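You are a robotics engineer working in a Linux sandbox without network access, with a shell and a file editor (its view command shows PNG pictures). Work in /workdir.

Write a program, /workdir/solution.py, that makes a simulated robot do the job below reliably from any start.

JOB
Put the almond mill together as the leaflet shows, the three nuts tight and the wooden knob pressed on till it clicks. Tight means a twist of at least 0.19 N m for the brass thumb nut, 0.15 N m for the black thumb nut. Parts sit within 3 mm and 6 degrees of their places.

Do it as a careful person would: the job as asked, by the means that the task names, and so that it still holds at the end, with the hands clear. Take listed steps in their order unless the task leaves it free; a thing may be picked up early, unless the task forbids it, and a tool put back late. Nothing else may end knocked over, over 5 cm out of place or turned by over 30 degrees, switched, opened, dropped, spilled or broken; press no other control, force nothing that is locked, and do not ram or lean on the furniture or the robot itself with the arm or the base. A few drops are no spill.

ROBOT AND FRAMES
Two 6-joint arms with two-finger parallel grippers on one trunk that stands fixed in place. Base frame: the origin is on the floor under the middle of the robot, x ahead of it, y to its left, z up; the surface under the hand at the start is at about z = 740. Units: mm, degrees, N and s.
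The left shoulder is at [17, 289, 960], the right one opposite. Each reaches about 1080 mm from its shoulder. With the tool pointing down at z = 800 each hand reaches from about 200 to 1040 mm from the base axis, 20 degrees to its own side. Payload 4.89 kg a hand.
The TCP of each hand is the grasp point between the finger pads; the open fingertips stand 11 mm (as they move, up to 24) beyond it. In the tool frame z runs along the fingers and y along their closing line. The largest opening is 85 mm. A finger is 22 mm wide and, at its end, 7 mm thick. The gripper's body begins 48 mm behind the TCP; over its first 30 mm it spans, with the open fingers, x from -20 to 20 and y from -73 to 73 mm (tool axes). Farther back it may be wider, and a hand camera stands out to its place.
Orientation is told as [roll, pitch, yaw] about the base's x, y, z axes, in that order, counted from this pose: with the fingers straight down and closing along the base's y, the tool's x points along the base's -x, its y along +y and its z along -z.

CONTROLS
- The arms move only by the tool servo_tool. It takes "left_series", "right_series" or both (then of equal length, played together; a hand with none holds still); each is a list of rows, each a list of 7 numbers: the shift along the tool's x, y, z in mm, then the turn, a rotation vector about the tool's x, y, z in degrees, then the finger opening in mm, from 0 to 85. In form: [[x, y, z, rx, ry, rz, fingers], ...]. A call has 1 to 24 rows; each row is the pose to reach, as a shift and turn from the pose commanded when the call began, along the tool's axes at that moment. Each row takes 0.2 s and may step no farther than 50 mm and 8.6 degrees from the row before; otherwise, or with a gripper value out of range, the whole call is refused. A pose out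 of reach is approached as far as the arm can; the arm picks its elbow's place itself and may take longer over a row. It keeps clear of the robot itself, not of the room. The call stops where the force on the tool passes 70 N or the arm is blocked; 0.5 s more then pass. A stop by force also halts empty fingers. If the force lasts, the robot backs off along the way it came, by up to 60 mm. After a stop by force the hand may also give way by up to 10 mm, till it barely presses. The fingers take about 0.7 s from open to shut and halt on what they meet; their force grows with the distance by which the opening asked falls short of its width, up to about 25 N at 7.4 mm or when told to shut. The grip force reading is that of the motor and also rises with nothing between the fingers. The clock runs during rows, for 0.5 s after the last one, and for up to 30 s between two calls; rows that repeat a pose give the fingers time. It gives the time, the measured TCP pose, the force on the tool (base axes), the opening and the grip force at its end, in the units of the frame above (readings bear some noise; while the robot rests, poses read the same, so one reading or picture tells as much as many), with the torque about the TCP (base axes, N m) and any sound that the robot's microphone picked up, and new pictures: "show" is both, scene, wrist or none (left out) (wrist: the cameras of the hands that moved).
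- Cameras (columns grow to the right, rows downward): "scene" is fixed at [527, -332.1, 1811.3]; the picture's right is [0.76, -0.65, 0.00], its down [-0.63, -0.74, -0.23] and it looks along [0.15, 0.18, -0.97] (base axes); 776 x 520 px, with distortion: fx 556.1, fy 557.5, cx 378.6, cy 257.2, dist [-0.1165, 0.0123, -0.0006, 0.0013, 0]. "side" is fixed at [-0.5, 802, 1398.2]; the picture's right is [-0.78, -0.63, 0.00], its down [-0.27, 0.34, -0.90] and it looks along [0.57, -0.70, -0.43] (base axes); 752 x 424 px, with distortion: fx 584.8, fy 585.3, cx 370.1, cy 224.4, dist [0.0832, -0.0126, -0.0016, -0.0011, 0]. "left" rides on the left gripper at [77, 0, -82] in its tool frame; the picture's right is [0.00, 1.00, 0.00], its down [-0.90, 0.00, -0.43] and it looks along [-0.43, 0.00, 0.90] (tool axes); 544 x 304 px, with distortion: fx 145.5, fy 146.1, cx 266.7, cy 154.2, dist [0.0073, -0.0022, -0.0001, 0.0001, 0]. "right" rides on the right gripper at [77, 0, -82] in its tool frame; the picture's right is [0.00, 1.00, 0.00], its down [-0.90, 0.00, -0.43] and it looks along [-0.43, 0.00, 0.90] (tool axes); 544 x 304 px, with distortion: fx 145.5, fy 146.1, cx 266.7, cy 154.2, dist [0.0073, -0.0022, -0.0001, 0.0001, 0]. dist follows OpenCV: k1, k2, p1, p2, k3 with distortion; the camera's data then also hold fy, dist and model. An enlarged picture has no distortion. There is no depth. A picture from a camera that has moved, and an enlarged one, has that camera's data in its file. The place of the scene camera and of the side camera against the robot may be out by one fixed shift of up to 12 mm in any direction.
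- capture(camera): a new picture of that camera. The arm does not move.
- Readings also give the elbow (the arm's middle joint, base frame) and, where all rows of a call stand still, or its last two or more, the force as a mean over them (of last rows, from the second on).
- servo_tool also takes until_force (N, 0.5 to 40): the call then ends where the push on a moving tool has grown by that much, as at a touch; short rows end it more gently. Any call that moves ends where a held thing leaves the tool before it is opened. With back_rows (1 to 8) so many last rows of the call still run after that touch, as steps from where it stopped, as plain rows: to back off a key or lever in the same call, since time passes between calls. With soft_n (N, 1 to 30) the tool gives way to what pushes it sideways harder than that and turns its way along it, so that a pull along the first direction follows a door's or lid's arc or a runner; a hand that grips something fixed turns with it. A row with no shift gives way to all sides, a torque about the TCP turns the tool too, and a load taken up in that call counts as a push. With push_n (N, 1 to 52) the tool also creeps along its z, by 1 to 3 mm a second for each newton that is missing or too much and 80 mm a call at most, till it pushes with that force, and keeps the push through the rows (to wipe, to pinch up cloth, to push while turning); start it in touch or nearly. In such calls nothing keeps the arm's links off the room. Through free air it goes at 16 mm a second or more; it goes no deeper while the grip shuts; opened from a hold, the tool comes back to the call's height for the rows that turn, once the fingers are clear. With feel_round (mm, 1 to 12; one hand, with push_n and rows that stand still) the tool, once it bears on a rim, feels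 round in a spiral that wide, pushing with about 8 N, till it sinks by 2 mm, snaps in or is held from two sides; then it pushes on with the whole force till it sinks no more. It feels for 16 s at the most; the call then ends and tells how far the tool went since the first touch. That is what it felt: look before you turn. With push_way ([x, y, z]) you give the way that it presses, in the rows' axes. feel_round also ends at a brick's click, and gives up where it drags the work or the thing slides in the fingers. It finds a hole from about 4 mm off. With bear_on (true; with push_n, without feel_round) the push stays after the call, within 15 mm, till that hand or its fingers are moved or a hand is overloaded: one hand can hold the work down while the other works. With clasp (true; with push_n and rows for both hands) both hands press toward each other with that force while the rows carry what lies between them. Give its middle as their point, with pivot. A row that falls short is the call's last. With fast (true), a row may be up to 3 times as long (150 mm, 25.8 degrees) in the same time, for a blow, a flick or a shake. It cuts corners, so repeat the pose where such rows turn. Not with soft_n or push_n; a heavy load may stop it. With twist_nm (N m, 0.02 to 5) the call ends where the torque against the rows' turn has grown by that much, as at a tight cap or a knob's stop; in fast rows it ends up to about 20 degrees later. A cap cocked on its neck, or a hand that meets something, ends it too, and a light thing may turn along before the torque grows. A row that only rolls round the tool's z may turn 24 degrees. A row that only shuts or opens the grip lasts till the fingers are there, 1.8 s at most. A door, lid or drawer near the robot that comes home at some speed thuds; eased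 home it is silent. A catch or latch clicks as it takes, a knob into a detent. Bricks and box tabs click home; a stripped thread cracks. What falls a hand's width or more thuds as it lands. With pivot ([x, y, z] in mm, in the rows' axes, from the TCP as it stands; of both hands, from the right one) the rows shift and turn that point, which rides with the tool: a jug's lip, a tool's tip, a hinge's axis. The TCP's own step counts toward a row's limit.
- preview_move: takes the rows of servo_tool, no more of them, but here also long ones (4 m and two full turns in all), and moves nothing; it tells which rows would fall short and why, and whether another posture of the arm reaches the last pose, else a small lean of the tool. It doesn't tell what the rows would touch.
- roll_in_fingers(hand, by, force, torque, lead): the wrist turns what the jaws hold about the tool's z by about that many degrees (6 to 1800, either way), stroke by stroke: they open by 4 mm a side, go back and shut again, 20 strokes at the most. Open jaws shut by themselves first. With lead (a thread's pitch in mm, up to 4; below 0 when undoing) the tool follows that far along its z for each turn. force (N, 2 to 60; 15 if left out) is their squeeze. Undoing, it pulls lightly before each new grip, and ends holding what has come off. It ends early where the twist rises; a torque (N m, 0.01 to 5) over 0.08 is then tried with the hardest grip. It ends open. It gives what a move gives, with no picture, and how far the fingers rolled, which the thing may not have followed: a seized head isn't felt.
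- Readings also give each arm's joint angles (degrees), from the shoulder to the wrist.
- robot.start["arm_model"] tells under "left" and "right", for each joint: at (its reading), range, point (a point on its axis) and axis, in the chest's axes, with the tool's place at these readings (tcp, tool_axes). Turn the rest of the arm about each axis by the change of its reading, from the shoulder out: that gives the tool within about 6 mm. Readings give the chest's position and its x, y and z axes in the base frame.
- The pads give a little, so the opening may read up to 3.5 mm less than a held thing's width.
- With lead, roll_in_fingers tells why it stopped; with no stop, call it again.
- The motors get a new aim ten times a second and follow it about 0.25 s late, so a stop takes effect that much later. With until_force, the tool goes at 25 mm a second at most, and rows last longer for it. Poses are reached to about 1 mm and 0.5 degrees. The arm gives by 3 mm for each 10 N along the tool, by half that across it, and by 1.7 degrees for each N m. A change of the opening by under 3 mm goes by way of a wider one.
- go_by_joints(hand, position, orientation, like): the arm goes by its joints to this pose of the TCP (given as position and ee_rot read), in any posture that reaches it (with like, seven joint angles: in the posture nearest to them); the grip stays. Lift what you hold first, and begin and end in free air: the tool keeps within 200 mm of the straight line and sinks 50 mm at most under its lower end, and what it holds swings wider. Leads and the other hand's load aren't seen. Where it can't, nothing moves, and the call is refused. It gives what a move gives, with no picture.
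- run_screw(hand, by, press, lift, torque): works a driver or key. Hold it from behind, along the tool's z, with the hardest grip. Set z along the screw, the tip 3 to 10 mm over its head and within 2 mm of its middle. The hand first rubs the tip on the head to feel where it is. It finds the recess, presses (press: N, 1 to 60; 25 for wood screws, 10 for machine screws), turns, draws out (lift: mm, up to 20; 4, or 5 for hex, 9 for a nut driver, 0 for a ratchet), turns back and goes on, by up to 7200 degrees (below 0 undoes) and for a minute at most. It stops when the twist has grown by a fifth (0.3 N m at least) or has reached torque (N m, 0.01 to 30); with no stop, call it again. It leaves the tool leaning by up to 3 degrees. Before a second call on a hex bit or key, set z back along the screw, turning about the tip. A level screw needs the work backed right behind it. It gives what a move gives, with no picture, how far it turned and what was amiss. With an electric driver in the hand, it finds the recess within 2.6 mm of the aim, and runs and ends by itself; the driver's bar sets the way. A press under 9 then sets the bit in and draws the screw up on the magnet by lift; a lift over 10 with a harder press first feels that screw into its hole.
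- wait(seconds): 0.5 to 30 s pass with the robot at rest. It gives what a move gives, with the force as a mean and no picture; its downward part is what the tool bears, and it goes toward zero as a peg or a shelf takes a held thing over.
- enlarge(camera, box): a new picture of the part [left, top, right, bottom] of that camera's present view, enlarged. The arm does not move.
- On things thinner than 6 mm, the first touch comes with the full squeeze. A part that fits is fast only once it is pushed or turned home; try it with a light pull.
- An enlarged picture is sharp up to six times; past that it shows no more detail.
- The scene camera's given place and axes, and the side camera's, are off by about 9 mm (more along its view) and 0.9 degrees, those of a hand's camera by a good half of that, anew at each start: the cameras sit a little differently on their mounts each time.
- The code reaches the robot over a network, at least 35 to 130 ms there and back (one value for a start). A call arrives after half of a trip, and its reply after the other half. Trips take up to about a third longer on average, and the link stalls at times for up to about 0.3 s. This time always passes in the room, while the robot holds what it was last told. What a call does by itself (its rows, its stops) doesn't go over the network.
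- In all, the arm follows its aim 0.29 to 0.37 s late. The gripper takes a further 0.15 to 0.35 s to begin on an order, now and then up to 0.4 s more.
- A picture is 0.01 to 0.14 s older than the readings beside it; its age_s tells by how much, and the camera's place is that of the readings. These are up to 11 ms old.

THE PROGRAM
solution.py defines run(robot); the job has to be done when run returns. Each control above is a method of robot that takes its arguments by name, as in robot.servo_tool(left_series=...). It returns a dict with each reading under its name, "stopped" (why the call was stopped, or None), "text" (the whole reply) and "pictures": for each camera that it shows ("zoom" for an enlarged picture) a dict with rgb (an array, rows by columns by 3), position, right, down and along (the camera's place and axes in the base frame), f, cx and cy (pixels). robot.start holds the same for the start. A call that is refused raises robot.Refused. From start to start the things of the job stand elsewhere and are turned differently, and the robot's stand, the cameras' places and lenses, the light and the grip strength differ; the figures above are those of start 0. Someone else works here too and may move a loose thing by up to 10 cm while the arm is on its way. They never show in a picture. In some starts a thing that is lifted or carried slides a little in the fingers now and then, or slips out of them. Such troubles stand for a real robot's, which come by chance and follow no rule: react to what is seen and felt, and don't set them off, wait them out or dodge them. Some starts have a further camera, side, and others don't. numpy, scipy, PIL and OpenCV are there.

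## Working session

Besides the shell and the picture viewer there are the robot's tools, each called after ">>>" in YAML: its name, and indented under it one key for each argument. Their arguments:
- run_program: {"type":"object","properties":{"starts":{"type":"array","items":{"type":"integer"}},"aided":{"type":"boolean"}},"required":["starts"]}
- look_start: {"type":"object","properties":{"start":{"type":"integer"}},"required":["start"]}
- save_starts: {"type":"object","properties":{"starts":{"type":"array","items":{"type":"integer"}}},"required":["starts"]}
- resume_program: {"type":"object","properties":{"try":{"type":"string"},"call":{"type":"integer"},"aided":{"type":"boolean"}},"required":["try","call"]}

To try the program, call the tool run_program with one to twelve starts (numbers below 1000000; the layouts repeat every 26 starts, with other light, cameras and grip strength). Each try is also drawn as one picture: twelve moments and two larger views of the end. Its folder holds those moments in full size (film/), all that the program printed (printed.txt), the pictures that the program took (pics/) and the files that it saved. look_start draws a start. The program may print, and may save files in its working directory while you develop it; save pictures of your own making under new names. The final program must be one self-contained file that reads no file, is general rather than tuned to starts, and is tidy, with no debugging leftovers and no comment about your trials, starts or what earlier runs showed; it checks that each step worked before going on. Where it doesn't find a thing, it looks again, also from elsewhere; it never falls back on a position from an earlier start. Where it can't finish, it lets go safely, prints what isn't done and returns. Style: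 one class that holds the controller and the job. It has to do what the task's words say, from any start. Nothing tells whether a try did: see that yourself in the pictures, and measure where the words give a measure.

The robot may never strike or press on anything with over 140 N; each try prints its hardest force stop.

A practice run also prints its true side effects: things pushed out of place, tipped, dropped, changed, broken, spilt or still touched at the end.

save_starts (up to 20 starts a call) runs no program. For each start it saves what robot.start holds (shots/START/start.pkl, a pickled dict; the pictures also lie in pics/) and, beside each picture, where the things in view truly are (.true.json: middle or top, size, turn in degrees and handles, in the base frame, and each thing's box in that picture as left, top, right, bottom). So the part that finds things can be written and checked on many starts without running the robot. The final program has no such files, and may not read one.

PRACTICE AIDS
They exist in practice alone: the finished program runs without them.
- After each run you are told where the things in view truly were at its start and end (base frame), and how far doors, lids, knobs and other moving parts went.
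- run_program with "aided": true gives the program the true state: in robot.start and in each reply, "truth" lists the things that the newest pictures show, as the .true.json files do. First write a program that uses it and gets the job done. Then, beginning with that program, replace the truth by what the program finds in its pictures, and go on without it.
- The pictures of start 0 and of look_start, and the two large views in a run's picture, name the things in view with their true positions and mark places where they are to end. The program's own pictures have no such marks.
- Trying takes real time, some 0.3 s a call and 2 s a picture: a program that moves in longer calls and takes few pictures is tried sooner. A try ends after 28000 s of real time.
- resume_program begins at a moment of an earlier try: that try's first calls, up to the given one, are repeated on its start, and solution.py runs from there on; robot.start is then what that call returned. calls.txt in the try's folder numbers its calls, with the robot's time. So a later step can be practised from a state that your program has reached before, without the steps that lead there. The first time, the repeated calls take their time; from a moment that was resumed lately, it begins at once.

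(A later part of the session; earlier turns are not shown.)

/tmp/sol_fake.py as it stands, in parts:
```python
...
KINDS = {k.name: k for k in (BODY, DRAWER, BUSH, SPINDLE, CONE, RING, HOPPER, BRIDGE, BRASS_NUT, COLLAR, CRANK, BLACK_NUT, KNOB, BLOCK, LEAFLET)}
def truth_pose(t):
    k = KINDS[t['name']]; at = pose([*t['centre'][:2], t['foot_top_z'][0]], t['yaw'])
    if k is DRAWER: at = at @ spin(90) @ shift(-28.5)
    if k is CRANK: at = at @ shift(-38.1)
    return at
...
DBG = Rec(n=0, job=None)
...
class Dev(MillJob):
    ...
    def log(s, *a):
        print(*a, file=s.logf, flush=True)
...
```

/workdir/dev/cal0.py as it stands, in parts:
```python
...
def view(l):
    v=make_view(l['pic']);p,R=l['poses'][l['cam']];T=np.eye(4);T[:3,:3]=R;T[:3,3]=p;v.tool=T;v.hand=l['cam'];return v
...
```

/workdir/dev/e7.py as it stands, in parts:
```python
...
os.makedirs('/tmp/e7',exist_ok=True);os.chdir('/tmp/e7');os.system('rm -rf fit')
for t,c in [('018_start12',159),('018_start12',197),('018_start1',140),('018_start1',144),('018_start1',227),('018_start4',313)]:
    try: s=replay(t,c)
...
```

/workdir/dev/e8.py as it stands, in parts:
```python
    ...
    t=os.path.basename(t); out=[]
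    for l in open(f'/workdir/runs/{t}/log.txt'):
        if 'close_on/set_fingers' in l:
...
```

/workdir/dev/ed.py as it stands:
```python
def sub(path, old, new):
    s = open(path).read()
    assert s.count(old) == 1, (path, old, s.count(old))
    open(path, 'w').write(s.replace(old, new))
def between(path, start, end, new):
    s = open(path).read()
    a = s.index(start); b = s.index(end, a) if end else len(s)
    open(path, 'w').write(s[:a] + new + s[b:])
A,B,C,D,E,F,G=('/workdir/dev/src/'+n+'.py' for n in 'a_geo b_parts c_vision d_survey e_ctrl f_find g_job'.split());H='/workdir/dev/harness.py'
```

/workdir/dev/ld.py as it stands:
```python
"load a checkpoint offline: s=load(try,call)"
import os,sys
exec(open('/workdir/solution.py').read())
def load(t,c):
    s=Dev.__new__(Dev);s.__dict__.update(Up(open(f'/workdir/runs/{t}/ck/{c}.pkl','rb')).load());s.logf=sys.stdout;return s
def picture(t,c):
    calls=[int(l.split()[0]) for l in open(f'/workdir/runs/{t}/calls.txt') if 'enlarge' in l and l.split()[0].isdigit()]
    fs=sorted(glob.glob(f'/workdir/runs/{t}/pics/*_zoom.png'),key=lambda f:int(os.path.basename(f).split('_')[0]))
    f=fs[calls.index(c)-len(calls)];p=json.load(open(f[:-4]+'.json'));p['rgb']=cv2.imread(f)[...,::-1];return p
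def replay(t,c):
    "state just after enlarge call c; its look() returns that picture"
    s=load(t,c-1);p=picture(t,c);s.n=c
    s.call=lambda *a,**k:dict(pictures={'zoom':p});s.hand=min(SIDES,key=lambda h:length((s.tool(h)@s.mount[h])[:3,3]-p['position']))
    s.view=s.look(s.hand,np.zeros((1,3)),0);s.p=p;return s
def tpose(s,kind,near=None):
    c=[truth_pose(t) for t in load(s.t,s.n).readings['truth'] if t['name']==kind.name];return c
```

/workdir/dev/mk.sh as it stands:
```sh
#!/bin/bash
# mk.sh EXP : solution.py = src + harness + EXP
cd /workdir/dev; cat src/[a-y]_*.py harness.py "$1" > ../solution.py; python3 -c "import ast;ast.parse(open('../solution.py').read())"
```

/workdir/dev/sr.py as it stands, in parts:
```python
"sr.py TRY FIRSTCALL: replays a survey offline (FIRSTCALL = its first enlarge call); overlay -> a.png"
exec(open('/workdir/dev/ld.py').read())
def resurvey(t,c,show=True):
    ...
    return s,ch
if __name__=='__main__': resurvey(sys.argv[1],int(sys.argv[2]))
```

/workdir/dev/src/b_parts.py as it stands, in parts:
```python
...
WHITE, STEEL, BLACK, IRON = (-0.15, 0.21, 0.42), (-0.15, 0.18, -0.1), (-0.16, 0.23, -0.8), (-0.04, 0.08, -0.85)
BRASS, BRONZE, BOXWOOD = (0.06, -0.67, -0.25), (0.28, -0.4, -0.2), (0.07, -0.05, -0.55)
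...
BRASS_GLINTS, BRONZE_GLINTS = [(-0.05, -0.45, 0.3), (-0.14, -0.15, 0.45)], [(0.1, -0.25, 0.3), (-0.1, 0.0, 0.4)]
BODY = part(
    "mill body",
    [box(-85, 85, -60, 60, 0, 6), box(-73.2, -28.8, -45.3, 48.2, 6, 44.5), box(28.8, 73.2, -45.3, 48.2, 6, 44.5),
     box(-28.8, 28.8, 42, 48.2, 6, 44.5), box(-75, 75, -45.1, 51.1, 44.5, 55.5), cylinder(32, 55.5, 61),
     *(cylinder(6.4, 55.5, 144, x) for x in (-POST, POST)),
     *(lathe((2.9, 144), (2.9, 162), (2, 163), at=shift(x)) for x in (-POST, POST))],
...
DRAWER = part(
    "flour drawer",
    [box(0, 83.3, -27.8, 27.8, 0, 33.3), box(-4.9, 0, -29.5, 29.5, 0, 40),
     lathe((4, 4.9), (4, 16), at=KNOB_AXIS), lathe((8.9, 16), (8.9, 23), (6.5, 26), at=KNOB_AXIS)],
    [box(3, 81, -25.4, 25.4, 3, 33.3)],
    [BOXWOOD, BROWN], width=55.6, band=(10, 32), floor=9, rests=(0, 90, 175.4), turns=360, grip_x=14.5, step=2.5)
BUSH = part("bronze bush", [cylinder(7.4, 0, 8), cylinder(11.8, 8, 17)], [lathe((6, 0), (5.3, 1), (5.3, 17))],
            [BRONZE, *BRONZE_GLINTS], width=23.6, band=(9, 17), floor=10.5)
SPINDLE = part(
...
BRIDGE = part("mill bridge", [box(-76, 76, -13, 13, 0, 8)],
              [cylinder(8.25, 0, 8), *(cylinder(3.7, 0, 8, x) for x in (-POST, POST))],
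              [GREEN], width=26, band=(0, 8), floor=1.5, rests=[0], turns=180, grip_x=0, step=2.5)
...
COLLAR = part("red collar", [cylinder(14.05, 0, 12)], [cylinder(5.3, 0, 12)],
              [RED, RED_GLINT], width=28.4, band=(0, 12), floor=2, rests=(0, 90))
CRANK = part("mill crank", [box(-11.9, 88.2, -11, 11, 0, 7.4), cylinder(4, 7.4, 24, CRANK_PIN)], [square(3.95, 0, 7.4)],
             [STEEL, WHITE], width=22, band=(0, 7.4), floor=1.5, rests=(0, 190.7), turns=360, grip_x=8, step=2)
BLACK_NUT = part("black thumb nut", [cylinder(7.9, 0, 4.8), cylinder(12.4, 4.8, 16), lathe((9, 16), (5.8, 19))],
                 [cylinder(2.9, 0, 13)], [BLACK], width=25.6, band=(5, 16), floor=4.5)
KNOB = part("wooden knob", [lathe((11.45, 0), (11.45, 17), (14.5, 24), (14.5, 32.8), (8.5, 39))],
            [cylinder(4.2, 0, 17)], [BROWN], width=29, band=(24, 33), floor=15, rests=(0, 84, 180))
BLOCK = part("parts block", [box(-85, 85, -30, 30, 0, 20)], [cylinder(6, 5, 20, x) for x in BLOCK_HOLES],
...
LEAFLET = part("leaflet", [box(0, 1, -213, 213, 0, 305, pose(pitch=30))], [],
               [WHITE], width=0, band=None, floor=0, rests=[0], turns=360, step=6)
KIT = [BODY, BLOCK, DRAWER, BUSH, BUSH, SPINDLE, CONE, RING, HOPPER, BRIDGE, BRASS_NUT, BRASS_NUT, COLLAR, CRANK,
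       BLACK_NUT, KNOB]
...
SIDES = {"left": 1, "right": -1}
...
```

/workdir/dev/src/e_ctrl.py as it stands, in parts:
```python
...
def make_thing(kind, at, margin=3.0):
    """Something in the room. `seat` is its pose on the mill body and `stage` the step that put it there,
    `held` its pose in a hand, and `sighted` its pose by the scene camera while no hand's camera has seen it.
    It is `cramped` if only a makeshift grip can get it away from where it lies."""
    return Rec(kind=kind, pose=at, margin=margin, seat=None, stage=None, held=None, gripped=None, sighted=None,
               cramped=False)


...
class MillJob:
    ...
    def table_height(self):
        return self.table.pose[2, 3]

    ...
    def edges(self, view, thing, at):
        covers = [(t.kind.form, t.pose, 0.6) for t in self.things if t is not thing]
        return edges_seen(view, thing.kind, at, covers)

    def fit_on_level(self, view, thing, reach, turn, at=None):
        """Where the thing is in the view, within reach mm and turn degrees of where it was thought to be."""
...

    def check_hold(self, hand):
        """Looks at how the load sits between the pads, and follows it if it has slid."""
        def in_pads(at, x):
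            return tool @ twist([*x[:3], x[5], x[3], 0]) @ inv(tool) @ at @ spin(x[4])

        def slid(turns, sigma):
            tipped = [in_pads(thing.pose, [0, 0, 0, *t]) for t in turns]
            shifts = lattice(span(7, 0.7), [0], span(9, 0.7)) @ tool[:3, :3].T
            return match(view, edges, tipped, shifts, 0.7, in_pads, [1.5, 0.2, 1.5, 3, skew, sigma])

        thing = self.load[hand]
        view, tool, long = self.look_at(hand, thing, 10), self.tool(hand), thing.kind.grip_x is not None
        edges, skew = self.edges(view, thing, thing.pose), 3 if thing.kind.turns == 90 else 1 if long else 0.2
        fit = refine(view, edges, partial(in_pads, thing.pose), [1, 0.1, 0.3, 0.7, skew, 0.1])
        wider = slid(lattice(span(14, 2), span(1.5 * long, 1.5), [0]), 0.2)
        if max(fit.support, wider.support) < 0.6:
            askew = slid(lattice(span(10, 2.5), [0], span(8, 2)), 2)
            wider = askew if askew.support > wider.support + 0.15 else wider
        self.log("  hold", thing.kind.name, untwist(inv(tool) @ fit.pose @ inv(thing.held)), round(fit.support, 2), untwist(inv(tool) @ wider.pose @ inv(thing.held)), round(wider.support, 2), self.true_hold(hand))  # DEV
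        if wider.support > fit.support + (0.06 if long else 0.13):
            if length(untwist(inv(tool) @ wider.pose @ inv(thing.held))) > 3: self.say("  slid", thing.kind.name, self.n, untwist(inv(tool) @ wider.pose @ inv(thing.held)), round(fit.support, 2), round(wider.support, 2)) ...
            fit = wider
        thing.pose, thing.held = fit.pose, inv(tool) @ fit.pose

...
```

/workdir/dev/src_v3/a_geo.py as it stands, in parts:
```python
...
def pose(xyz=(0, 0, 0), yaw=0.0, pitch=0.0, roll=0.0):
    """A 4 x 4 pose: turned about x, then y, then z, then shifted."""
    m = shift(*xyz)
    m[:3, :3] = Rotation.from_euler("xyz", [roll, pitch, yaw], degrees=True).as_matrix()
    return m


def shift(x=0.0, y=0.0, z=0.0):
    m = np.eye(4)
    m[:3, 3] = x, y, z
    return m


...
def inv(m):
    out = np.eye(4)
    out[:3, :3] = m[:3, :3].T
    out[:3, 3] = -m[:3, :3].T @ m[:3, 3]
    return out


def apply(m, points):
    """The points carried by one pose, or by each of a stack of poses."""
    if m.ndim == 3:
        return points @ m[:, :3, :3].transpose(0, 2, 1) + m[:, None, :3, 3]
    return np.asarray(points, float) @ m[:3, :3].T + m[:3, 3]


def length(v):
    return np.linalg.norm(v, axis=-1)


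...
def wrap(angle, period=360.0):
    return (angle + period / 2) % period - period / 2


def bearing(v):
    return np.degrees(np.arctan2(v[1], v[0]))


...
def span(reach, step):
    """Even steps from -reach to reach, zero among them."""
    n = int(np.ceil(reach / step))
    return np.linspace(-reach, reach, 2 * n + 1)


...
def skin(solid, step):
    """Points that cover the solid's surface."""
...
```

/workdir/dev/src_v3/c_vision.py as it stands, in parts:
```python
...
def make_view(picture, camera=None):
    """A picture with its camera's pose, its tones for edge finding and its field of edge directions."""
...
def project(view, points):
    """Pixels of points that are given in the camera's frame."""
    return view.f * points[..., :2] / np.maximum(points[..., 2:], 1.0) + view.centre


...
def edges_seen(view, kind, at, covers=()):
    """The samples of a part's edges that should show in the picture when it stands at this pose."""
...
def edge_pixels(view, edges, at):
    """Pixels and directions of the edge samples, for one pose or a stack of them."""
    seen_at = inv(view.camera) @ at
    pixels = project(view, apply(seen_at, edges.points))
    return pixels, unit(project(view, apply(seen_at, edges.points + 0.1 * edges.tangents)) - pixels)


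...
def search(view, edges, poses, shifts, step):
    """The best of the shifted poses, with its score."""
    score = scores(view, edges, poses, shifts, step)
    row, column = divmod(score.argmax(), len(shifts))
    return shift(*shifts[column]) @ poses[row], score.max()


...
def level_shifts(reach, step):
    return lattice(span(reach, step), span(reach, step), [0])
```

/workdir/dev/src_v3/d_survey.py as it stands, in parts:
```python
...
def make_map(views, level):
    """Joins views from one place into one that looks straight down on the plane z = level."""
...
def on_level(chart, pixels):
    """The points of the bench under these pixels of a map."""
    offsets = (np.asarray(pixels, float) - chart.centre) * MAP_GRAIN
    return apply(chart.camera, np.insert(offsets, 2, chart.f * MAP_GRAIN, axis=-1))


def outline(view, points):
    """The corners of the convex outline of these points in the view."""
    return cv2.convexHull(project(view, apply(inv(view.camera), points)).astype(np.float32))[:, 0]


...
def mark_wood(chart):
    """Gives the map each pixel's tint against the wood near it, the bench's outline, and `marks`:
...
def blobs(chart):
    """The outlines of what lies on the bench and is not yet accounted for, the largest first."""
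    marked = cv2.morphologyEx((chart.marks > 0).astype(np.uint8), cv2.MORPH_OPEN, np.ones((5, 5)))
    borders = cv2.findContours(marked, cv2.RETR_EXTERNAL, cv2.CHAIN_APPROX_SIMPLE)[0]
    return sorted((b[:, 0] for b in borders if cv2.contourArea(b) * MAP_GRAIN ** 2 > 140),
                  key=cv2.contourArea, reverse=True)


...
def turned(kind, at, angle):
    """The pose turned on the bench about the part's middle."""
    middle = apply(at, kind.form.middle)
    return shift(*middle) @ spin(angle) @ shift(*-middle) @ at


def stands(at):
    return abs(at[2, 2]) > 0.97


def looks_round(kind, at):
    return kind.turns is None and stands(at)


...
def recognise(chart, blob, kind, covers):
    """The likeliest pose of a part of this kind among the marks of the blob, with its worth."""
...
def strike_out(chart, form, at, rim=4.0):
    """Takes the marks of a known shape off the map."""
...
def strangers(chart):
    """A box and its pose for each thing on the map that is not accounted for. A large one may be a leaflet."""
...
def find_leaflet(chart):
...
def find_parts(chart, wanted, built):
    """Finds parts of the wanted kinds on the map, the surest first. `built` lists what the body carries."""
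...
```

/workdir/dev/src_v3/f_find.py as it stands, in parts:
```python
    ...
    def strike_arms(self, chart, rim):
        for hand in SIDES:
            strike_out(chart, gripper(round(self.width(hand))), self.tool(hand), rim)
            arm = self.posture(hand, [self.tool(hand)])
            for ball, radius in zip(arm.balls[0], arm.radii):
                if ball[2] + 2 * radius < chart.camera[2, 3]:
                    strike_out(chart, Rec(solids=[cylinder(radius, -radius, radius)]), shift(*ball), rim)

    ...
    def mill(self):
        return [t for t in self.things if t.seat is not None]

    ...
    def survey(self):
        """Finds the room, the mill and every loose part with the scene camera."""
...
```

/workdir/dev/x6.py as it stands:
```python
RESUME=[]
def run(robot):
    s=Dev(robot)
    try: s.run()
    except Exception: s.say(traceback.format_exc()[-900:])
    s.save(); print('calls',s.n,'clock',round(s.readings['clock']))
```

View /workdir/runs/024_start37/film.png

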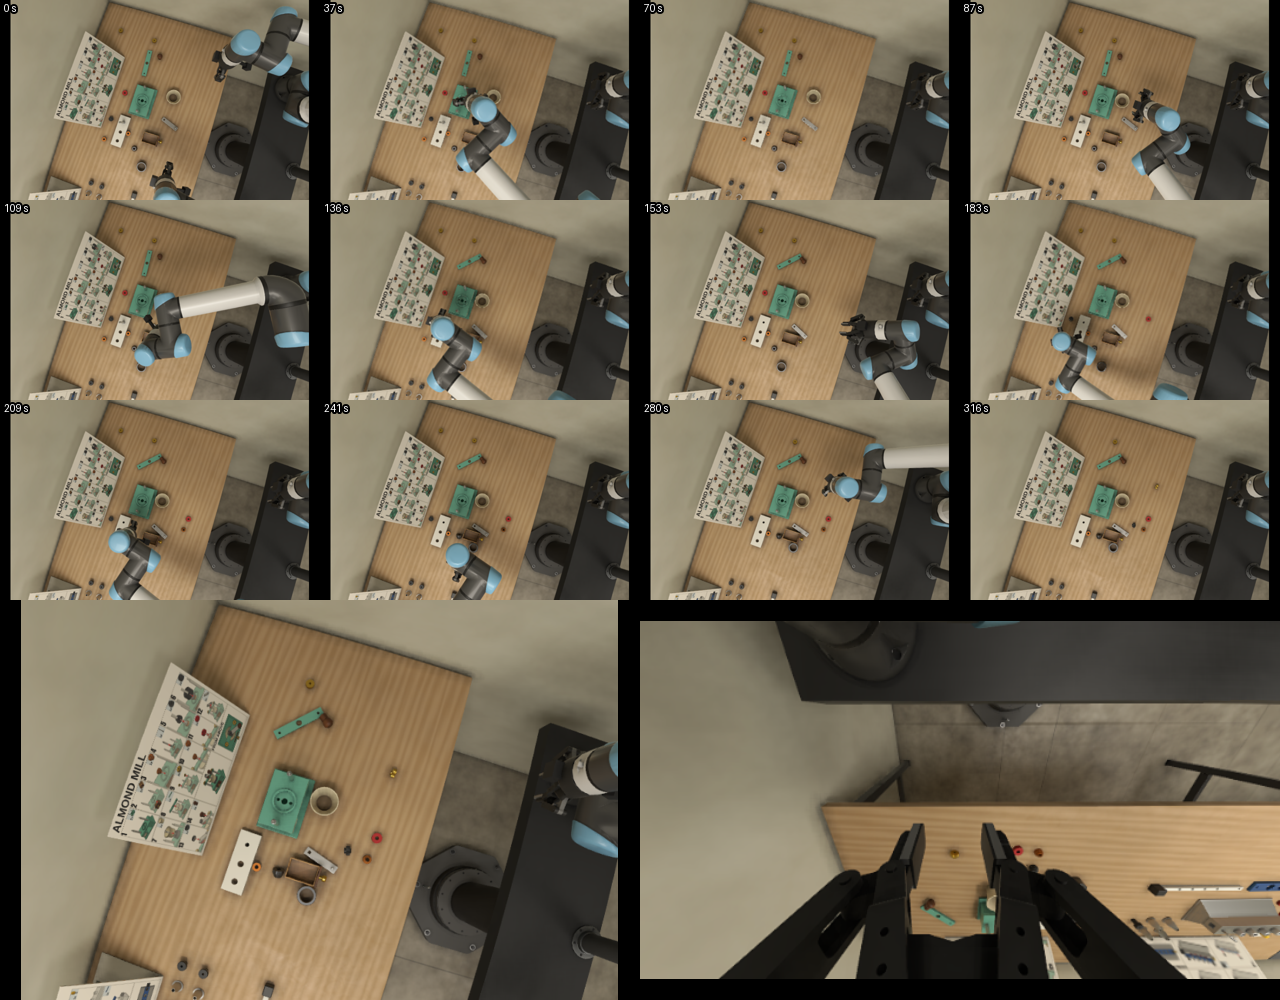

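```bash
cd /workdir/dev; cat t2.py sv.py; python3 - <<'E'
from ed import *
sub(B,'''[BRONZE, *BRONZE_GLINTS], width=23.6, band=(9, 17), floor=10.5)''','''[BRONZE, *BRONZE_GLINTS], width=23.6, band=(9, 17), floor=10.5, rests=(0, 61.2, 90, 180))''')
sub(B,'''[BLACK], width=25.6, band=(5, 16), floor=4.5)''','''[BLACK], width=25.6, band=(5, 16), floor=4.5, rests=(0, 90, 46.8, 180))''')
sub(B,"rests=(0, 84, 180))","rests=(0, 82.8, 134, 180))")
E
./mk.sh x6.py; cat > t3.py <<'E'
"t3.py [sets]: recognition test on saved surveys. Charts cached in /tmp/charts"
exec(open('/workdir/dev/ld.py').read())
DROPS={'d35':('024_start35',209),'d36':('024_start36',217),'d39':('024_start39',211),'d27':('020_start27',147),'d1':('018_start1',None),'d3':('019_start3',None)}
FIRST={'f'+t.split('start')[1]:(t,3) for t in '020_start26 020_start27 020_start28 020_start30 020_start31 020_start32 020_start34 020_start42 024_start35 024_start36 024_start37 024_start39'.split()}
def case(n):
    os.makedirs('/tmp/charts',exist_ok=True); f=f'/tmp/charts/{n}.pkl'
    if not os.path.exists(f):
        if n[0] in 'df':
            t,c=(DROPS|FIRST)[n]
            if c is None: c=[int(l.split()[0]) for l in open(f'/workdir/runs/{t}/log.txt') if 'survey/chart_bench' in l][9]
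            s=load(t,c-1); pics=[picture(t,c+k) for k in range(9)]
            truth={}
            for k in range(9):
                for x in load(t,c+k).readings['truth']: truth[x['name'],tuple(x['centre'])]=x
            truth=list(truth.values()); readings=s.readings
            built=[(x.kind.name,x.seat) for x in s.mill() if x is not s.body]
        else:
            d=pickle.load(open(glob.glob(f'/workdir/runs/01[56]_start{n}/survey.pkl')[0],'rb')); pics,truth,readings,built=d['tiles'],d['truth'],d['readings'],[]
        pickle.dump((pics,truth,{k:v for k,v in readings.items() if k!='pictures'},built),open(f,'wb'))
    pics,truth,readings,built=pickle.load(open(f,'rb'))
    s=Dev.__new__(Dev); s.readings=readings; s.base={h:np.array([17.,289*SIDES[h],960]) for h in SIDES}
    chart=make_map([make_view(p) for p in pics],740.); mark_wood(chart); s.strike_arms(chart,6)
    strike_out(chart,LEAFLET.form,find_leaflet(chart),8)
    return s,chart,truth,[(KINDS[n],seat) for n,seat in built]
def test(n):
    s,ch,truth,built=case(n); wanted=list(KIT)
    for k,_ in built: wanted.pop([k is w for w in wanted].index(True))
    t0=time.time(); found=find_parts(ch,wanted,[(k.form,seat) for k,seat in built]); dt=time.time()-t0
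    im=ch.rgb[...,::-1].astype(np.uint8).copy(); im[ch.marks>0]=im[ch.marks>0]//2+np.array([127,0,127],np.uint8); out=[]
    for f in found:
        mid=apply(f.pose,f.kind.form.middle); near=[x for x in truth if x['name']==f.kind.name]
        wanted.pop([f.kind is w for w in wanted].index(True))
        cv2.polylines(im,[np.int32(outline(ch,apply(f.pose,f.kind.form.skin)))],True,(0,255,0))
        if not near: continue
        x=min(near,key=lambda x:length(mid[:2]-x['centre'][:2])); d=length(mid[:2]-x['centre'][:2]); tilt=np.degrees(np.arccos(f.pose[2,2].clip(-1,1)))
        dy=wrap(bearing(f.pose[:3,0])-bearing(truth_pose(x)[:3,0]),f.kind.turns or 1) if x['tilt']<5 and f.kind in (DRAWER,CRANK,BRIDGE) else 0
        if d>(40 if f.kind is BODY else 28) or abs(tilt-x['tilt'])>8 and not(f.kind in (COLLAR,BRIDGE) and x['tilt']==180) or abs(dy)>8: out.append(f"{f.kind.name}: off {d:.0f} tilt {tilt:.0f}/{x['tilt']} yaw {dy:.0f} w{f.worth:.2f}")
    s.strike_arms(ch,45); st=list(strangers(ch))
    for solid,at in st: cv2.polylines(im,[np.int32(outline(ch,apply(at,skin(solid,50)*[1,1,0])))],True,(0,0,255))
    cv2.imwrite(f'/tmp/charts/{n}.png',im[200:1250,:1600])
    print(n,f'{dt:.0f}s','least %.2f'%min(f.worth for f in found),'MISSING' if wanted else '',[k.name for k in wanted] or '',out or '',[(at[:2,3].round(),b.hi[:2].round()) for b,at in st if at[1,3]<310] or '',flush=True)
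if __name__=='__main__':
    DBG.job=None
    names=sum([list(DROPS) if a=='d' else list(FIRST) if a=='f' else [str(k) for k in range(20)] if a=='l' else [a] for a in sys.argv[1:]],[])
    from multiprocessing import Pool
    Pool(2).map(test,names,1)
E
OMP_NUM_THREADS=1 python3 t3.py d
```

```text
import sys;sys.path.insert(0,'/workdir/dev')
exec(open('/workdir/dev/sv.py').read())
ims=[]
for n in map(int,sys.argv[1:]):
    d=data(n);t0=time.time()
    ch=make_map([make_view(p) for p in d["tiles"]],740);mark_wood(ch);t1=time.time()-t0
    lf,sc=find_leaflet(ch),0;m0=ch.marks.copy();strike_out(ch,LEAFLET.form,lf,8)
    F=find_parts(ch,KIT,[])
    T=[t for t in d['truth'] if t['name'] in KINDS and t['name']!='leaflet'];b=[f for f in F if f.kind is BODY];off=b[0].pose[:3,3]-truth_pose([t for t in T if t['name']=='mill body'][0])[:3,3] if b else 0
    out=[]
    for f in F:
        c=[t for t in T if t['name']==f.kind.name]
        if not c: continue
        t=min(c,key=lambda t:length(truth_pose(t)[:2,3]-f.pose[:2,3]));e=length((truth_pose(t)[:3,3]+off-f.pose[:3,3])[:2]);dy=wrap(bearing(f.pose[:3,0])-bearing(truth_pose(t)[:3,0]),f.kind.turns or 1)
        if e>12 or (abs(dy)>5 and f.kind is not SPINDLE) or f.pose[2,2]<.99 or f.worth<.33 and f.kind is not SPINDLE: out.append(f"{f.kind.name} e{e:.0f} dy{dy:.0f} up{f.pose[2,2]:.1f} w{f.worth:.2f} s{getattr(f,'score',0):.2f} c{getattr(f,'cover',0):.2f} m{getattr(f,'miss',0):.2f}")
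    print(n,f'{t1:.1f} {time.time()-t0:.1f}s',len(F),'leaf',(lf[:3,3]-off).round(),round(bearing(lf[:3,0]),1),round(sc,2),'missing',[k.name for k in KIT if sum(f.kind is k for f in F)<sum(q is k for q in KIT)],out,flush=True)
    im=ch.rgb[...,::-1].astype(np.uint8).copy();im[m0>0,0]=160;im[ch.marks>0]=(255,0,255)
    for f in F+[Rec(kind=LEAFLET,pose=lf)]: cv2.polylines(im,[np.int32(outline(ch,apply(f.pose,f.kind.form.skin)))],True,(0,255,255),2)
    for h in(0,-90):
        w=wall_pose(ch,h);q=project(ch,apply(inv(ch.camera)@w,[[0,-1500,0],[0,1500,0]]));cv2.line(im,*map(tuple,np.int32(q).tolist()),(0,0,255),2)
    cv2.imwrite(f'/tmp/sv{n:02d}.png',cv2.resize(im,None,fx=.36,fy=.36,interpolation=cv2.INTER_AREA))
import pickle,glob,sys,time
from u import grid
exec(open('/workdir/solution.py').read())
def data(n):
    return pickle.load(open(glob.glob(f'/workdir/runs/*_start{n}/survey.pkl')[0],'rb'))
d36 19s least 0.21   ['brass thumb nut: off 21 tilt 0/180 yaw 0 w0.61', 'brass thumb nut: off 29 tilt 0/0 yaw 0 w0.59', 'bronze bush: off 19 tilt 0/180 yaw 0 w0.50', 'grinding cone: off 435 tilt 90/112 yaw 0 w0.39', 'wooden knob: off 35 tilt 0/83 yaw 0 w0.33'] [(array([ 532., -302.]), array([ 9., 12.]))]
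d35 19s least 0.23   ['red collar: off 28 tilt 0/180 yaw 0 w0.69', 'mill hopper: off 35 tilt 0/0 yaw 0 w0.56', 'mill bridge: off 38 tilt 0/180 yaw 0 w0.43', 'brass thumb nut: off 38 tilt 0/180 yaw 0 w0.58', 'grinding cone: off 28 tilt 0/0 yaw 0 w0.52', 'black thumb nut: off 815 tilt 0/90 yaw 0 w0.41', 'mill spindle: off 29 tilt 93/92 yaw 0 w0.23', 'wooden knob: off 31 tilt 83/83 yaw 0 w0.29', 'bronze bush: off 28 tilt 0/90 yaw 0 w0.30', 'brass thumb nut: off 35 tilt 90/90 yaw 0 w0.28'] [(array([ 589., -294.]), array([15., 12.]))]
d27 14s least 0.33   ['grinding cone: off 347 tilt 90/112 yaw 0 w0.33'] 
d39 15s least 0.25   ['brass thumb nut: off 15 tilt 0/180 yaw 0 w0.67', 'bronze bush: off 16 tilt 0/180 yaw 0 w0.61', 'brass thumb nut: off 20 tilt 0/180 yaw 0 w0.57', 'black thumb nut: off 589 tilt 0/90 yaw 0 w0.42'] [(array([ 787., -206.]), array([16., 13.]))]
d3 6s least 0.37    
d1 8s least 0.37    
```

```bash
cd /workdir/dev; cat > t4.py <<'E'
"t4.py: crops of tipped parts with the best fit of each rest"
exec(open('/workdir/dev/t3.py').read().split("if __name__")[0]); DBG.job=None
import copy
tiles=[]
for n in sys.argv[1:]:
    s,ch,truth,built=case(n)
    body=recognise(ch,max(blobs(ch),key=lambda b:-length(on_level(ch,b.mean(0))[:2]-[x for x in truth if x['name']=='mill body'][0]['centre'][:2])),BODY,[(k.form,q) for k,q in built])
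    off=(body.pose-truth_pose([x for x in truth if x['name']=='mill body'][0]))[:3,3]
    for x in truth:
        if x['name'] in KINDS and 5<x['tilt']<175:
            k=KINDS[x['name']]; px=project(ch,apply(inv(ch.camera),x['centre']+off))
            b=min(blobs(ch),key=lambda b:length(b.mean(0)-px)); r=max(45,int(k.form.radius*1.6))
            c=b.mean(0).astype(int); base=ch.rgb[c[1]-r:c[1]+r,c[0]-r:c[0]+r,::-1].astype(np.uint8); z=200/(2*r)
            row=[cv2.resize(base,(200,200),interpolation=cv2.INTER_CUBIC)]
            m=row[0].copy(); mk=cv2.resize(ch.marks[c[1]-r:c[1]+r,c[0]-r:c[0]+r],(200,200)); m[mk>0]=m[mk>0]//2+np.array([127,0,127],np.uint8); row.append(m)
            cv2.putText(row[0],f"{n} {x['name'][-8:]} {x['tilt']}",(2,12),0,.45,(255,255,0))
            for rest in k.rests:
                kk=copy.copy(k); kk.rests=[rest]; f=recognise(ch,b,kk,()); im=cv2.resize(base,(200,200),interpolation=cv2.INTER_CUBIC)
                if f.worth>0:
                    for q in edge_pixels(ch,edges_seen(ch,k,f.pose),f.pose)[0]: cv2.circle(im,tuple(np.int32((q-c+r+.5)*z)),1,(0,0,255),-1)
                    cv2.putText(im,f"{np.degrees(np.arccos(rest[2,2])):.0f} w{f.worth:.2f} s{f.score:.2f}",(2,12),0,.45,(255,255,0));cv2.putText(im,f"c{f.cover:.2f} m{f.miss:.2f}",(2,195),0,.45,(255,255,0))
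                row.append(im)
            tiles.append(np.hstack(row+[np.zeros((200,200,3),np.uint8)]*(6-len(row))))
cv2.imwrite('a.png',np.vstack(tiles[:7])); 
if len(tiles)>7: cv2.imwrite('b.png',np.vstack(tiles[7:]))
E
OMP_NUM_THREADS=1 python3 t4.py d27 d35 d36 d39
```

```text
(no output)
```

View /workdir/dev/a.png

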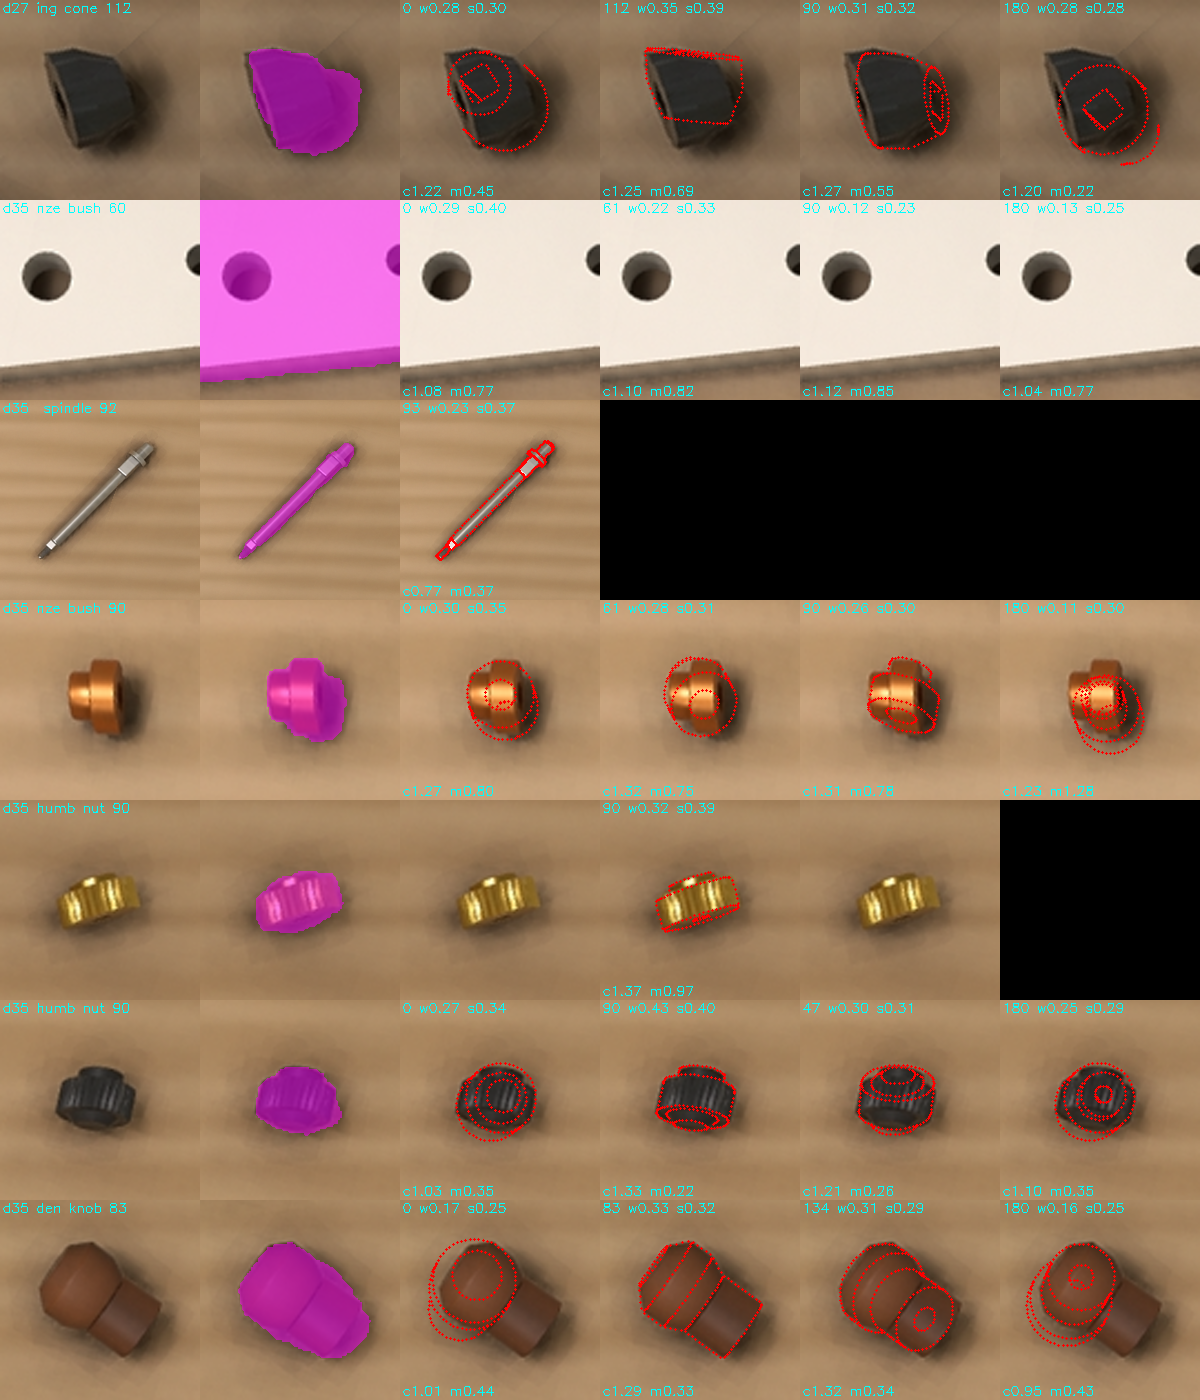

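View /workdir/dev/b.png

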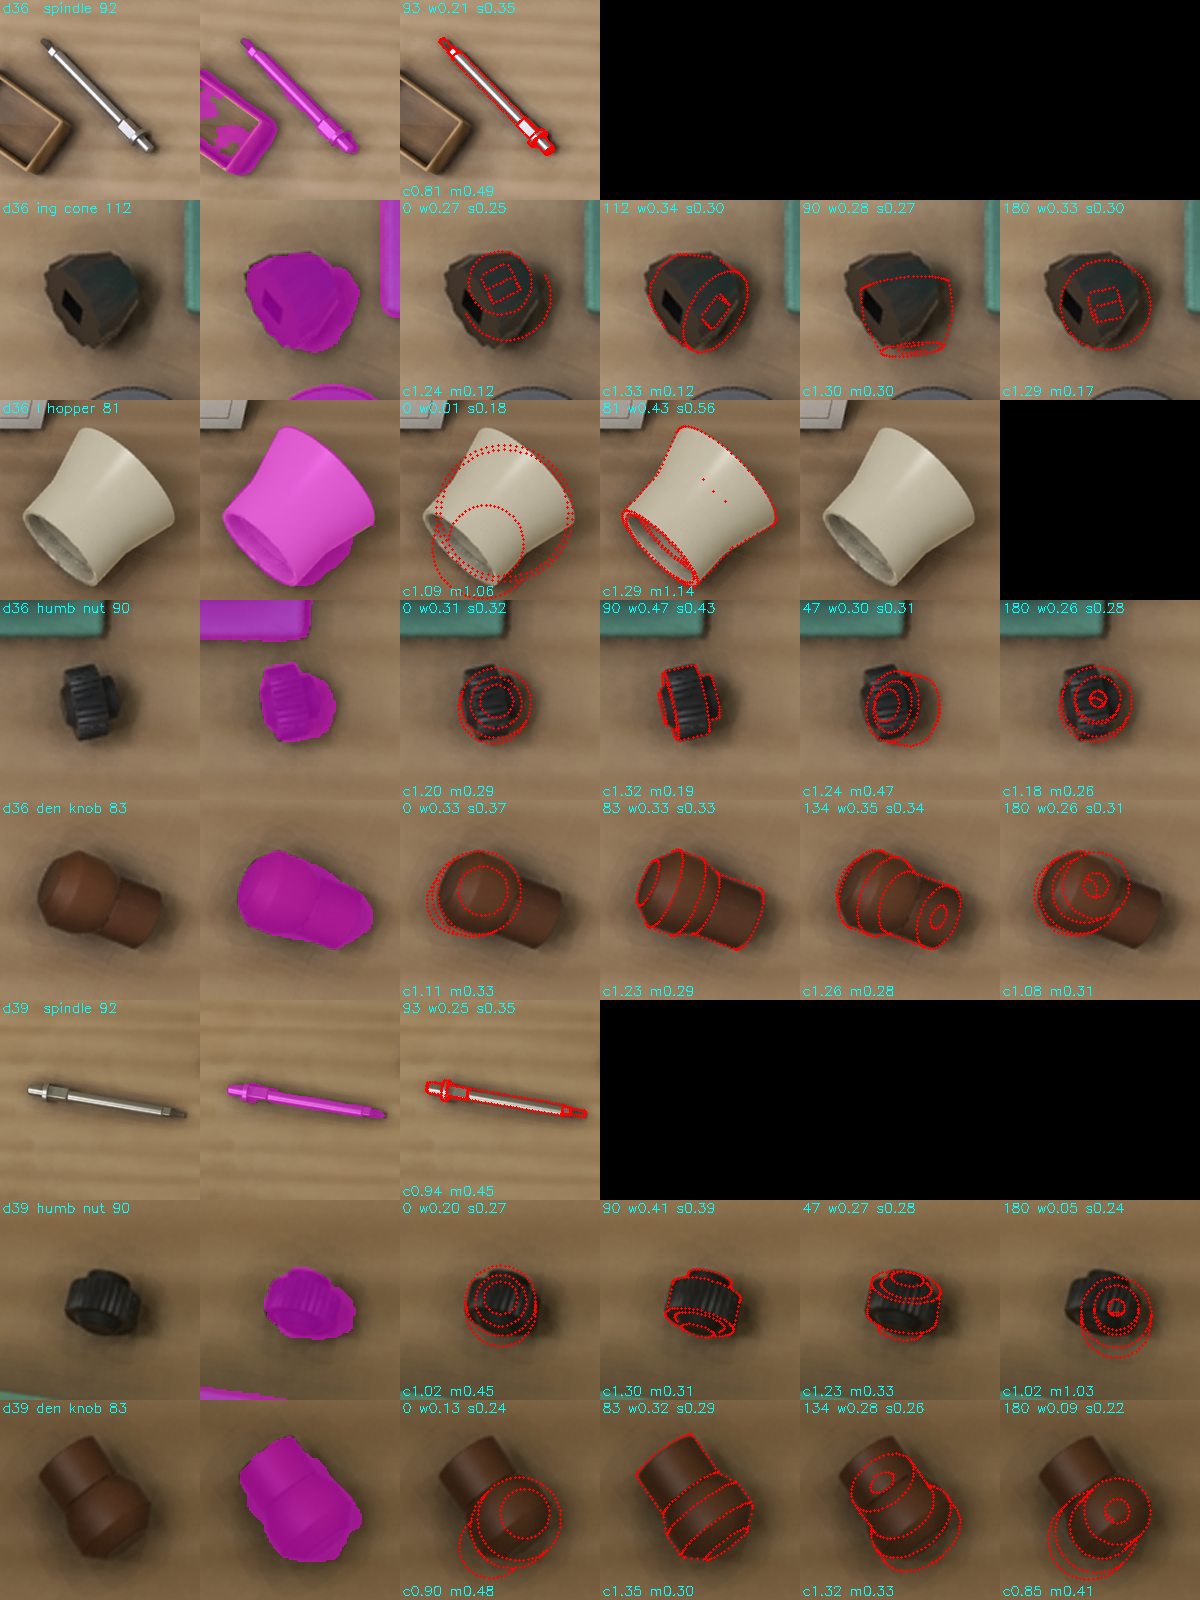

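```bash
cd /workdir/dev; python3 - <<'E'
from ed import *
sub(D,'''def stands(at):''','''def lying(kind, rest, spot, yaw):
    """The pose of a part that rests in this way with its middle over the spot."""
    return pose(spot, yaw) @ shift(*-apply(rest, kind.form.middle)[:2]) @ rest


def stands(at):''')
sub(E,'''    def check_hold(self''','''    def fit_any_way(self, view, thing, reach):
        """The fits of the likeliest among all the ways in which the part could lie near where it was thought to be."""
        kind, guesses = thing.kind, []
        spot = [*apply(thing.pose, kind.form.middle)[:2], self.table_height()]
        for rest in kind.rests:
            whole = 15 if looks_round(kind, rest) else kind.turns if stands(rest) else 360
            each = []
            for yaw in range(0, whole, 15):
                at = lying(kind, rest, spot, yaw)
                turns = [turned(kind, at, angle) for angle in span(5 * (whole > 15), np.degrees(1.5 / kind.form.radius))]
                each.append(search(view, self.edges(view, thing, at), turns, level_shifts(reach, 1.2), 1.2))
            guesses += sorted(each, key=lambda guess: -guess[1])[:3]
        return [self.fit_on_level(view, thing, 2, 0 if looks_round(kind, at) else 8, at) for at, _ in guesses]

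    def check_hold(self''')
E
./mk.sh x6.py; cat > t5.py <<'E'
"t5.py: any-way fit on the drop lab's close-ups"
exec(open('/workdir/dev/ld.py').read()); DBG.job=None
def cases():
    for t in ('024_start35','024_start36','024_start39'):
        for l in open(f'/workdir/runs/{t}/log.txt'):
            if l.startswith('closeup'):
                _,c,x=l.split(' ',2); yield t,int(c),eval(x)
def one(a):
    t,c,x=a; s=replay(t,c); k=KINDS[x['name']]; s.things=[s.body]
    th=make_thing(k,lying(k,k.rests[0],[x['centre'][0]+5,x['centre'][1]-4,740],0)); t0=time.time()
    fits=s.fit_any_way(s.view,th,12); dt=time.time()-t0
    key=getattr(s,'merit',lambda v,k,f:f.support)
    for f in fits: f.key=key(s.view,k,f)
    fits.sort(key=lambda f:-f.key); f=fits[0]; tilt=lambda f:round(np.degrees(np.arccos(f.pose[2,2].clip(-1,1))))
    d=length(apply(f.pose,k.form.middle)[:2]-x['centre'][:2]); good=abs(tilt(f)-x['tilt'])<5 or k in(COLLAR,BRIDGE)
    im=s.view.rgb[...,::-1].astype(np.uint8).copy()
    for q in edge_pixels(s.view,s.edges(s.view,th,f.pose),f.pose)[0]: cv2.circle(im,tuple(np.int32(q*16)),12,(0,0,255),-1,cv2.LINE_AA,4)
    rest=[g for g in fits if length(g.pose[:3,2]-f.pose[:3,2])>.3]
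    txt=f"{t[-2:]} {c} {x['name'][-9:]} true {x['tilt']} got {tilt(f)} d{d:.1f} s{f.support:.2f} k{f.key:.2f} next {[(tilt(g),round(g.support,2),round(g.key,2)) for g in rest[:2]]} {dt:.0f}s {'' if good else 'WRONG'}"
    cv2.putText(im,txt[:46],(2,14),0,.55,(255,255,0)); print(txt,flush=True); return im if 5<x['tilt']<175 or not good else None
if __name__=='__main__':
    from multiprocessing import Pool
    ims=[i for i in Pool(2).map(one,[c for c in cases() if not sys.argv[1:] or any(a in c[2]['name'] for a in sys.argv[1:])],1) if i is not None][:12]
    ims+=[ims[0]*0]*(-len(ims)%3); cv2.imwrite('a.png',np.vstack([np.hstack(ims[i:i+3]) for i in range(0,len(ims),3)]))
E
OMP_NUM_THREADS=1 python3 t5.py
```

```text
35 222 onze bush true 60 got 61 d0.8 s0.91 k0.91 next [(61, np.float64(0.42), np.float64(0.42)), (90, np.float64(0.42), np.float64(0.42))] 2s 
35 224 ding cone true 0 got 0 d0.9 s0.59 k0.59 next [(90, np.float64(0.48), np.float64(0.48)), (90, np.float64(0.42), np.float64(0.42))] 2s 
35 226 ding ring true 0 got 0 d1.1 s0.71 k0.71 next [(180, np.float64(0.46), np.float64(0.46)), (90, np.float64(0.45), np.float64(0.45))] 1s 
35 220 ur drawer true 0 got 0 d1.3 s0.71 k0.71 next [(175, np.float64(0.57), np.float64(0.57)), (175, np.float64(0.44), np.float64(0.44))] 7s 
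35 229 ll hopper true 0 got 0 d0.6 s0.77 k0.77 next [(81, np.float64(0.26), np.float64(0.26)), (81, np.float64(0.25), np.float64(0.25))] 2s 
35 231 ll bridge true 180 got 0 d1.0 s0.83 k0.83 next [] 1s 
35 234 onze bush true 90 got 90 d0.9 s0.79 k0.79 next [(61, np.float64(0.41), np.float64(0.41)), (61, np.float64(0.39), np.float64(0.39))] 1s 
35 236 ed collar true 180 got 0 d0.1 s0.71 k0.71 next [(90, np.float64(0.37), np.float64(0.37)), (90, np.float64(0.36), np.float64(0.36))] 1s 
35 241 thumb nut true 180 got 180 d0.5 s0.64 k0.64 next [(0, np.float64(0.39), np.float64(0.39)), (90, np.float64(0.39), np.float64(0.39))] 1s 
35 243 thumb nut true 90 got 90 d0.9 s0.58 k0.58 next [(0, np.float64(0.35), np.float64(0.35)), (180, np.float64(0.34), np.float64(0.34))] 1s 
35 238 ill crank true 0 got 0 d0.7 s0.94 k0.94 next [(169, np.float64(0.63), np.float64(0.63)), (169, np.float64(0.63), np.float64(0.63))] 3s 
35 245 thumb nut true 90 got 90 d0.7 s0.73 k0.73 next [(47, np.float64(0.4), np.float64(0.4)), (47, np.float64(0.4), np.float64(0.4))] 2s 
35 247 oden knob true 83 got 83 d1.0 s0.67 k0.67 next [(83, np.float64(0.3), np.float64(0.3)), (134, np.float64(0.29), np.float64(0.29))] 3s 
36 230 onze bush true 180 got 180 d0.1 s0.66 k0.66 next [(0, np.float64(0.56), np.float64(0.56)), (61, np.float64(0.46), np.float64(0.46))] 1s 
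36 228 ur drawer true 0 got 0 d0.4 s0.68 k0.68 next [(175, np.float64(0.6), np.float64(0.6)), (175, np.float64(0.59), np.float64(0.59))] 6s 
36 232 ding cone true 112 got 112 d0.2 s0.85 k0.85 next [(112, np.float64(0.4), np.float64(0.4)), (90, np.float64(0.36), np.float64(0.36))] 2s 
36 234 ding ring true 180 got 180 d0.5 s0.70 k0.70 next [(90, np.float64(0.37), np.float64(0.37)), (90, np.float64(0.32), np.float64(0.32))] 1s 
36 237 ll hopper true 81 got 81 d0.5 s0.88 k0.88 next [(81, np.float64(0.33), np.float64(0.33)), (81, np.float64(0.32), np.float64(0.32))] 1s 
36 239 ll bridge true 0 got 0 d0.7 s0.95 k0.95 next [] 1s 
36 242 onze bush true 180 got 180 d0.7 s0.70 k0.70 next [(61, np.float64(0.54), np.float64(0.54)), (61, np.float64(0.54), np.float64(0.54))] 1s 
36 245 ed collar true 0 got 0 d0.1 s0.69 k0.69 next [(90, np.float64(0.33), np.float64(0.33)), (90, np.float64(0.32), np.float64(0.32))] 1s 
36 249 thumb nut true 0 got 0 d0.6 s0.62 k0.62 next [(90, np.float64(0.42), np.float64(0.42)), (90, np.float64(0.4), np.float64(0.4))] 1s 
36 252 thumb nut true 180 got 180 d0.5 s0.66 k0.66 next [(0, np.float64(0.51), np.float64(0.51)), (90, np.float64(0.43), np.float64(0.43))] 1s 
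36 247 ill crank true 0 got 0 d0.2 s0.93 k0.93 next [(169, np.float64(0.84), np.float64(0.84)), (169, np.float64(0.83), np.float64(0.83))] 3s 
36 254 thumb nut true 90 got 90 d1.3 s0.81 k0.81 next [(180, np.float64(0.4), np.float64(0.4)), (90, np.float64(0.39), np.float64(0.39))] 1s 
36 256 oden knob true 83 got 83 d0.5 s0.62 k0.62 next [(134, np.float64(0.28), np.float64(0.28)), (134, np.float64(0.28), np.float64(0.28))] 2s 
39 225 onze bush true 180 got 180 d0.3 s0.70 k0.70 next [(0, np.float64(0.52), np.float64(0.52)), (61, np.float64(0.46), np.float64(0.46))] 1s 
39 228 ding cone true 0 got 0 d1.0 s0.55 k0.55 next [(90, np.float64(0.36), np.float64(0.36)), (180, np.float64(0.35), np.float64(0.35))] 2s 
39 222 ur drawer true 0 got 0 d0.2 s0.82 k0.82 next [(175, np.float64(0.53), np.float64(0.53)), (175, np.float64(0.5), np.float64(0.5))] 5s 
39 231 ding ring true 0 got 0 d0.9 s0.69 k0.69 next [(180, np.float64(0.51), np.float64(0.51)), (90, np.float64(0.4), np.float64(0.4))] 1s 
39 234 ll hopper true 0 got 0 d1.0 s0.74 k0.74 next [(81, np.float64(0.25), np.float64(0.25)), (81, np.float64(0.22), np.float64(0.22))] 1s 
39 236 ll bridge true 0 got 0 d0.6 s0.94 k0.94 next [] 1s 
39 240 ed collar true 0 got 0 d0.4 s0.67 k0.67 next [(90, np.float64(0.33), np.float64(0.33)), (90, np.float64(0.32), np.float64(0.32))] 1s 
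39 238 onze bush true 180 got 180 d0.7 s0.66 k0.66 next [(0, np.float64(0.52), np.float64(0.52)), (61, np.float64(0.49), np.float64(0.49))] 1s 
39 245 thumb nut true 180 got 180 d0.5 s0.70 k0.70 next [(0, np.float64(0.53), np.float64(0.53)), (90, np.float64(0.41), np.float64(0.41))] 1s 
39 248 thumb nut true 180 got 180 d0.8 s0.56 k0.56 next [(0, np.float64(0.45), np.float64(0.45)), (90, np.float64(0.4), np.float64(0.4))] 1s 
39 242 ill crank true 0 got 0 d0.5 s0.91 k0.91 next [(169, np.float64(0.73), np.float64(0.73)), (169, np.float64(0.62), np.float64(0.62))] 3s 
39 250 thumb nut true 90 got 90 d0.7 s0.81 k0.81 next [(90, np.float64(0.46), np.float64(0.46)), (47, np.float64(0.42), np.float64(0.42))] 1s 
39 252 oden knob true 83 got 83 d0.3 s0.61 k0.61 next [(134, np.float64(0.3), np.float64(0.3)), (134, np.float64(0.28), np.float64(0.28))] 2s 
```

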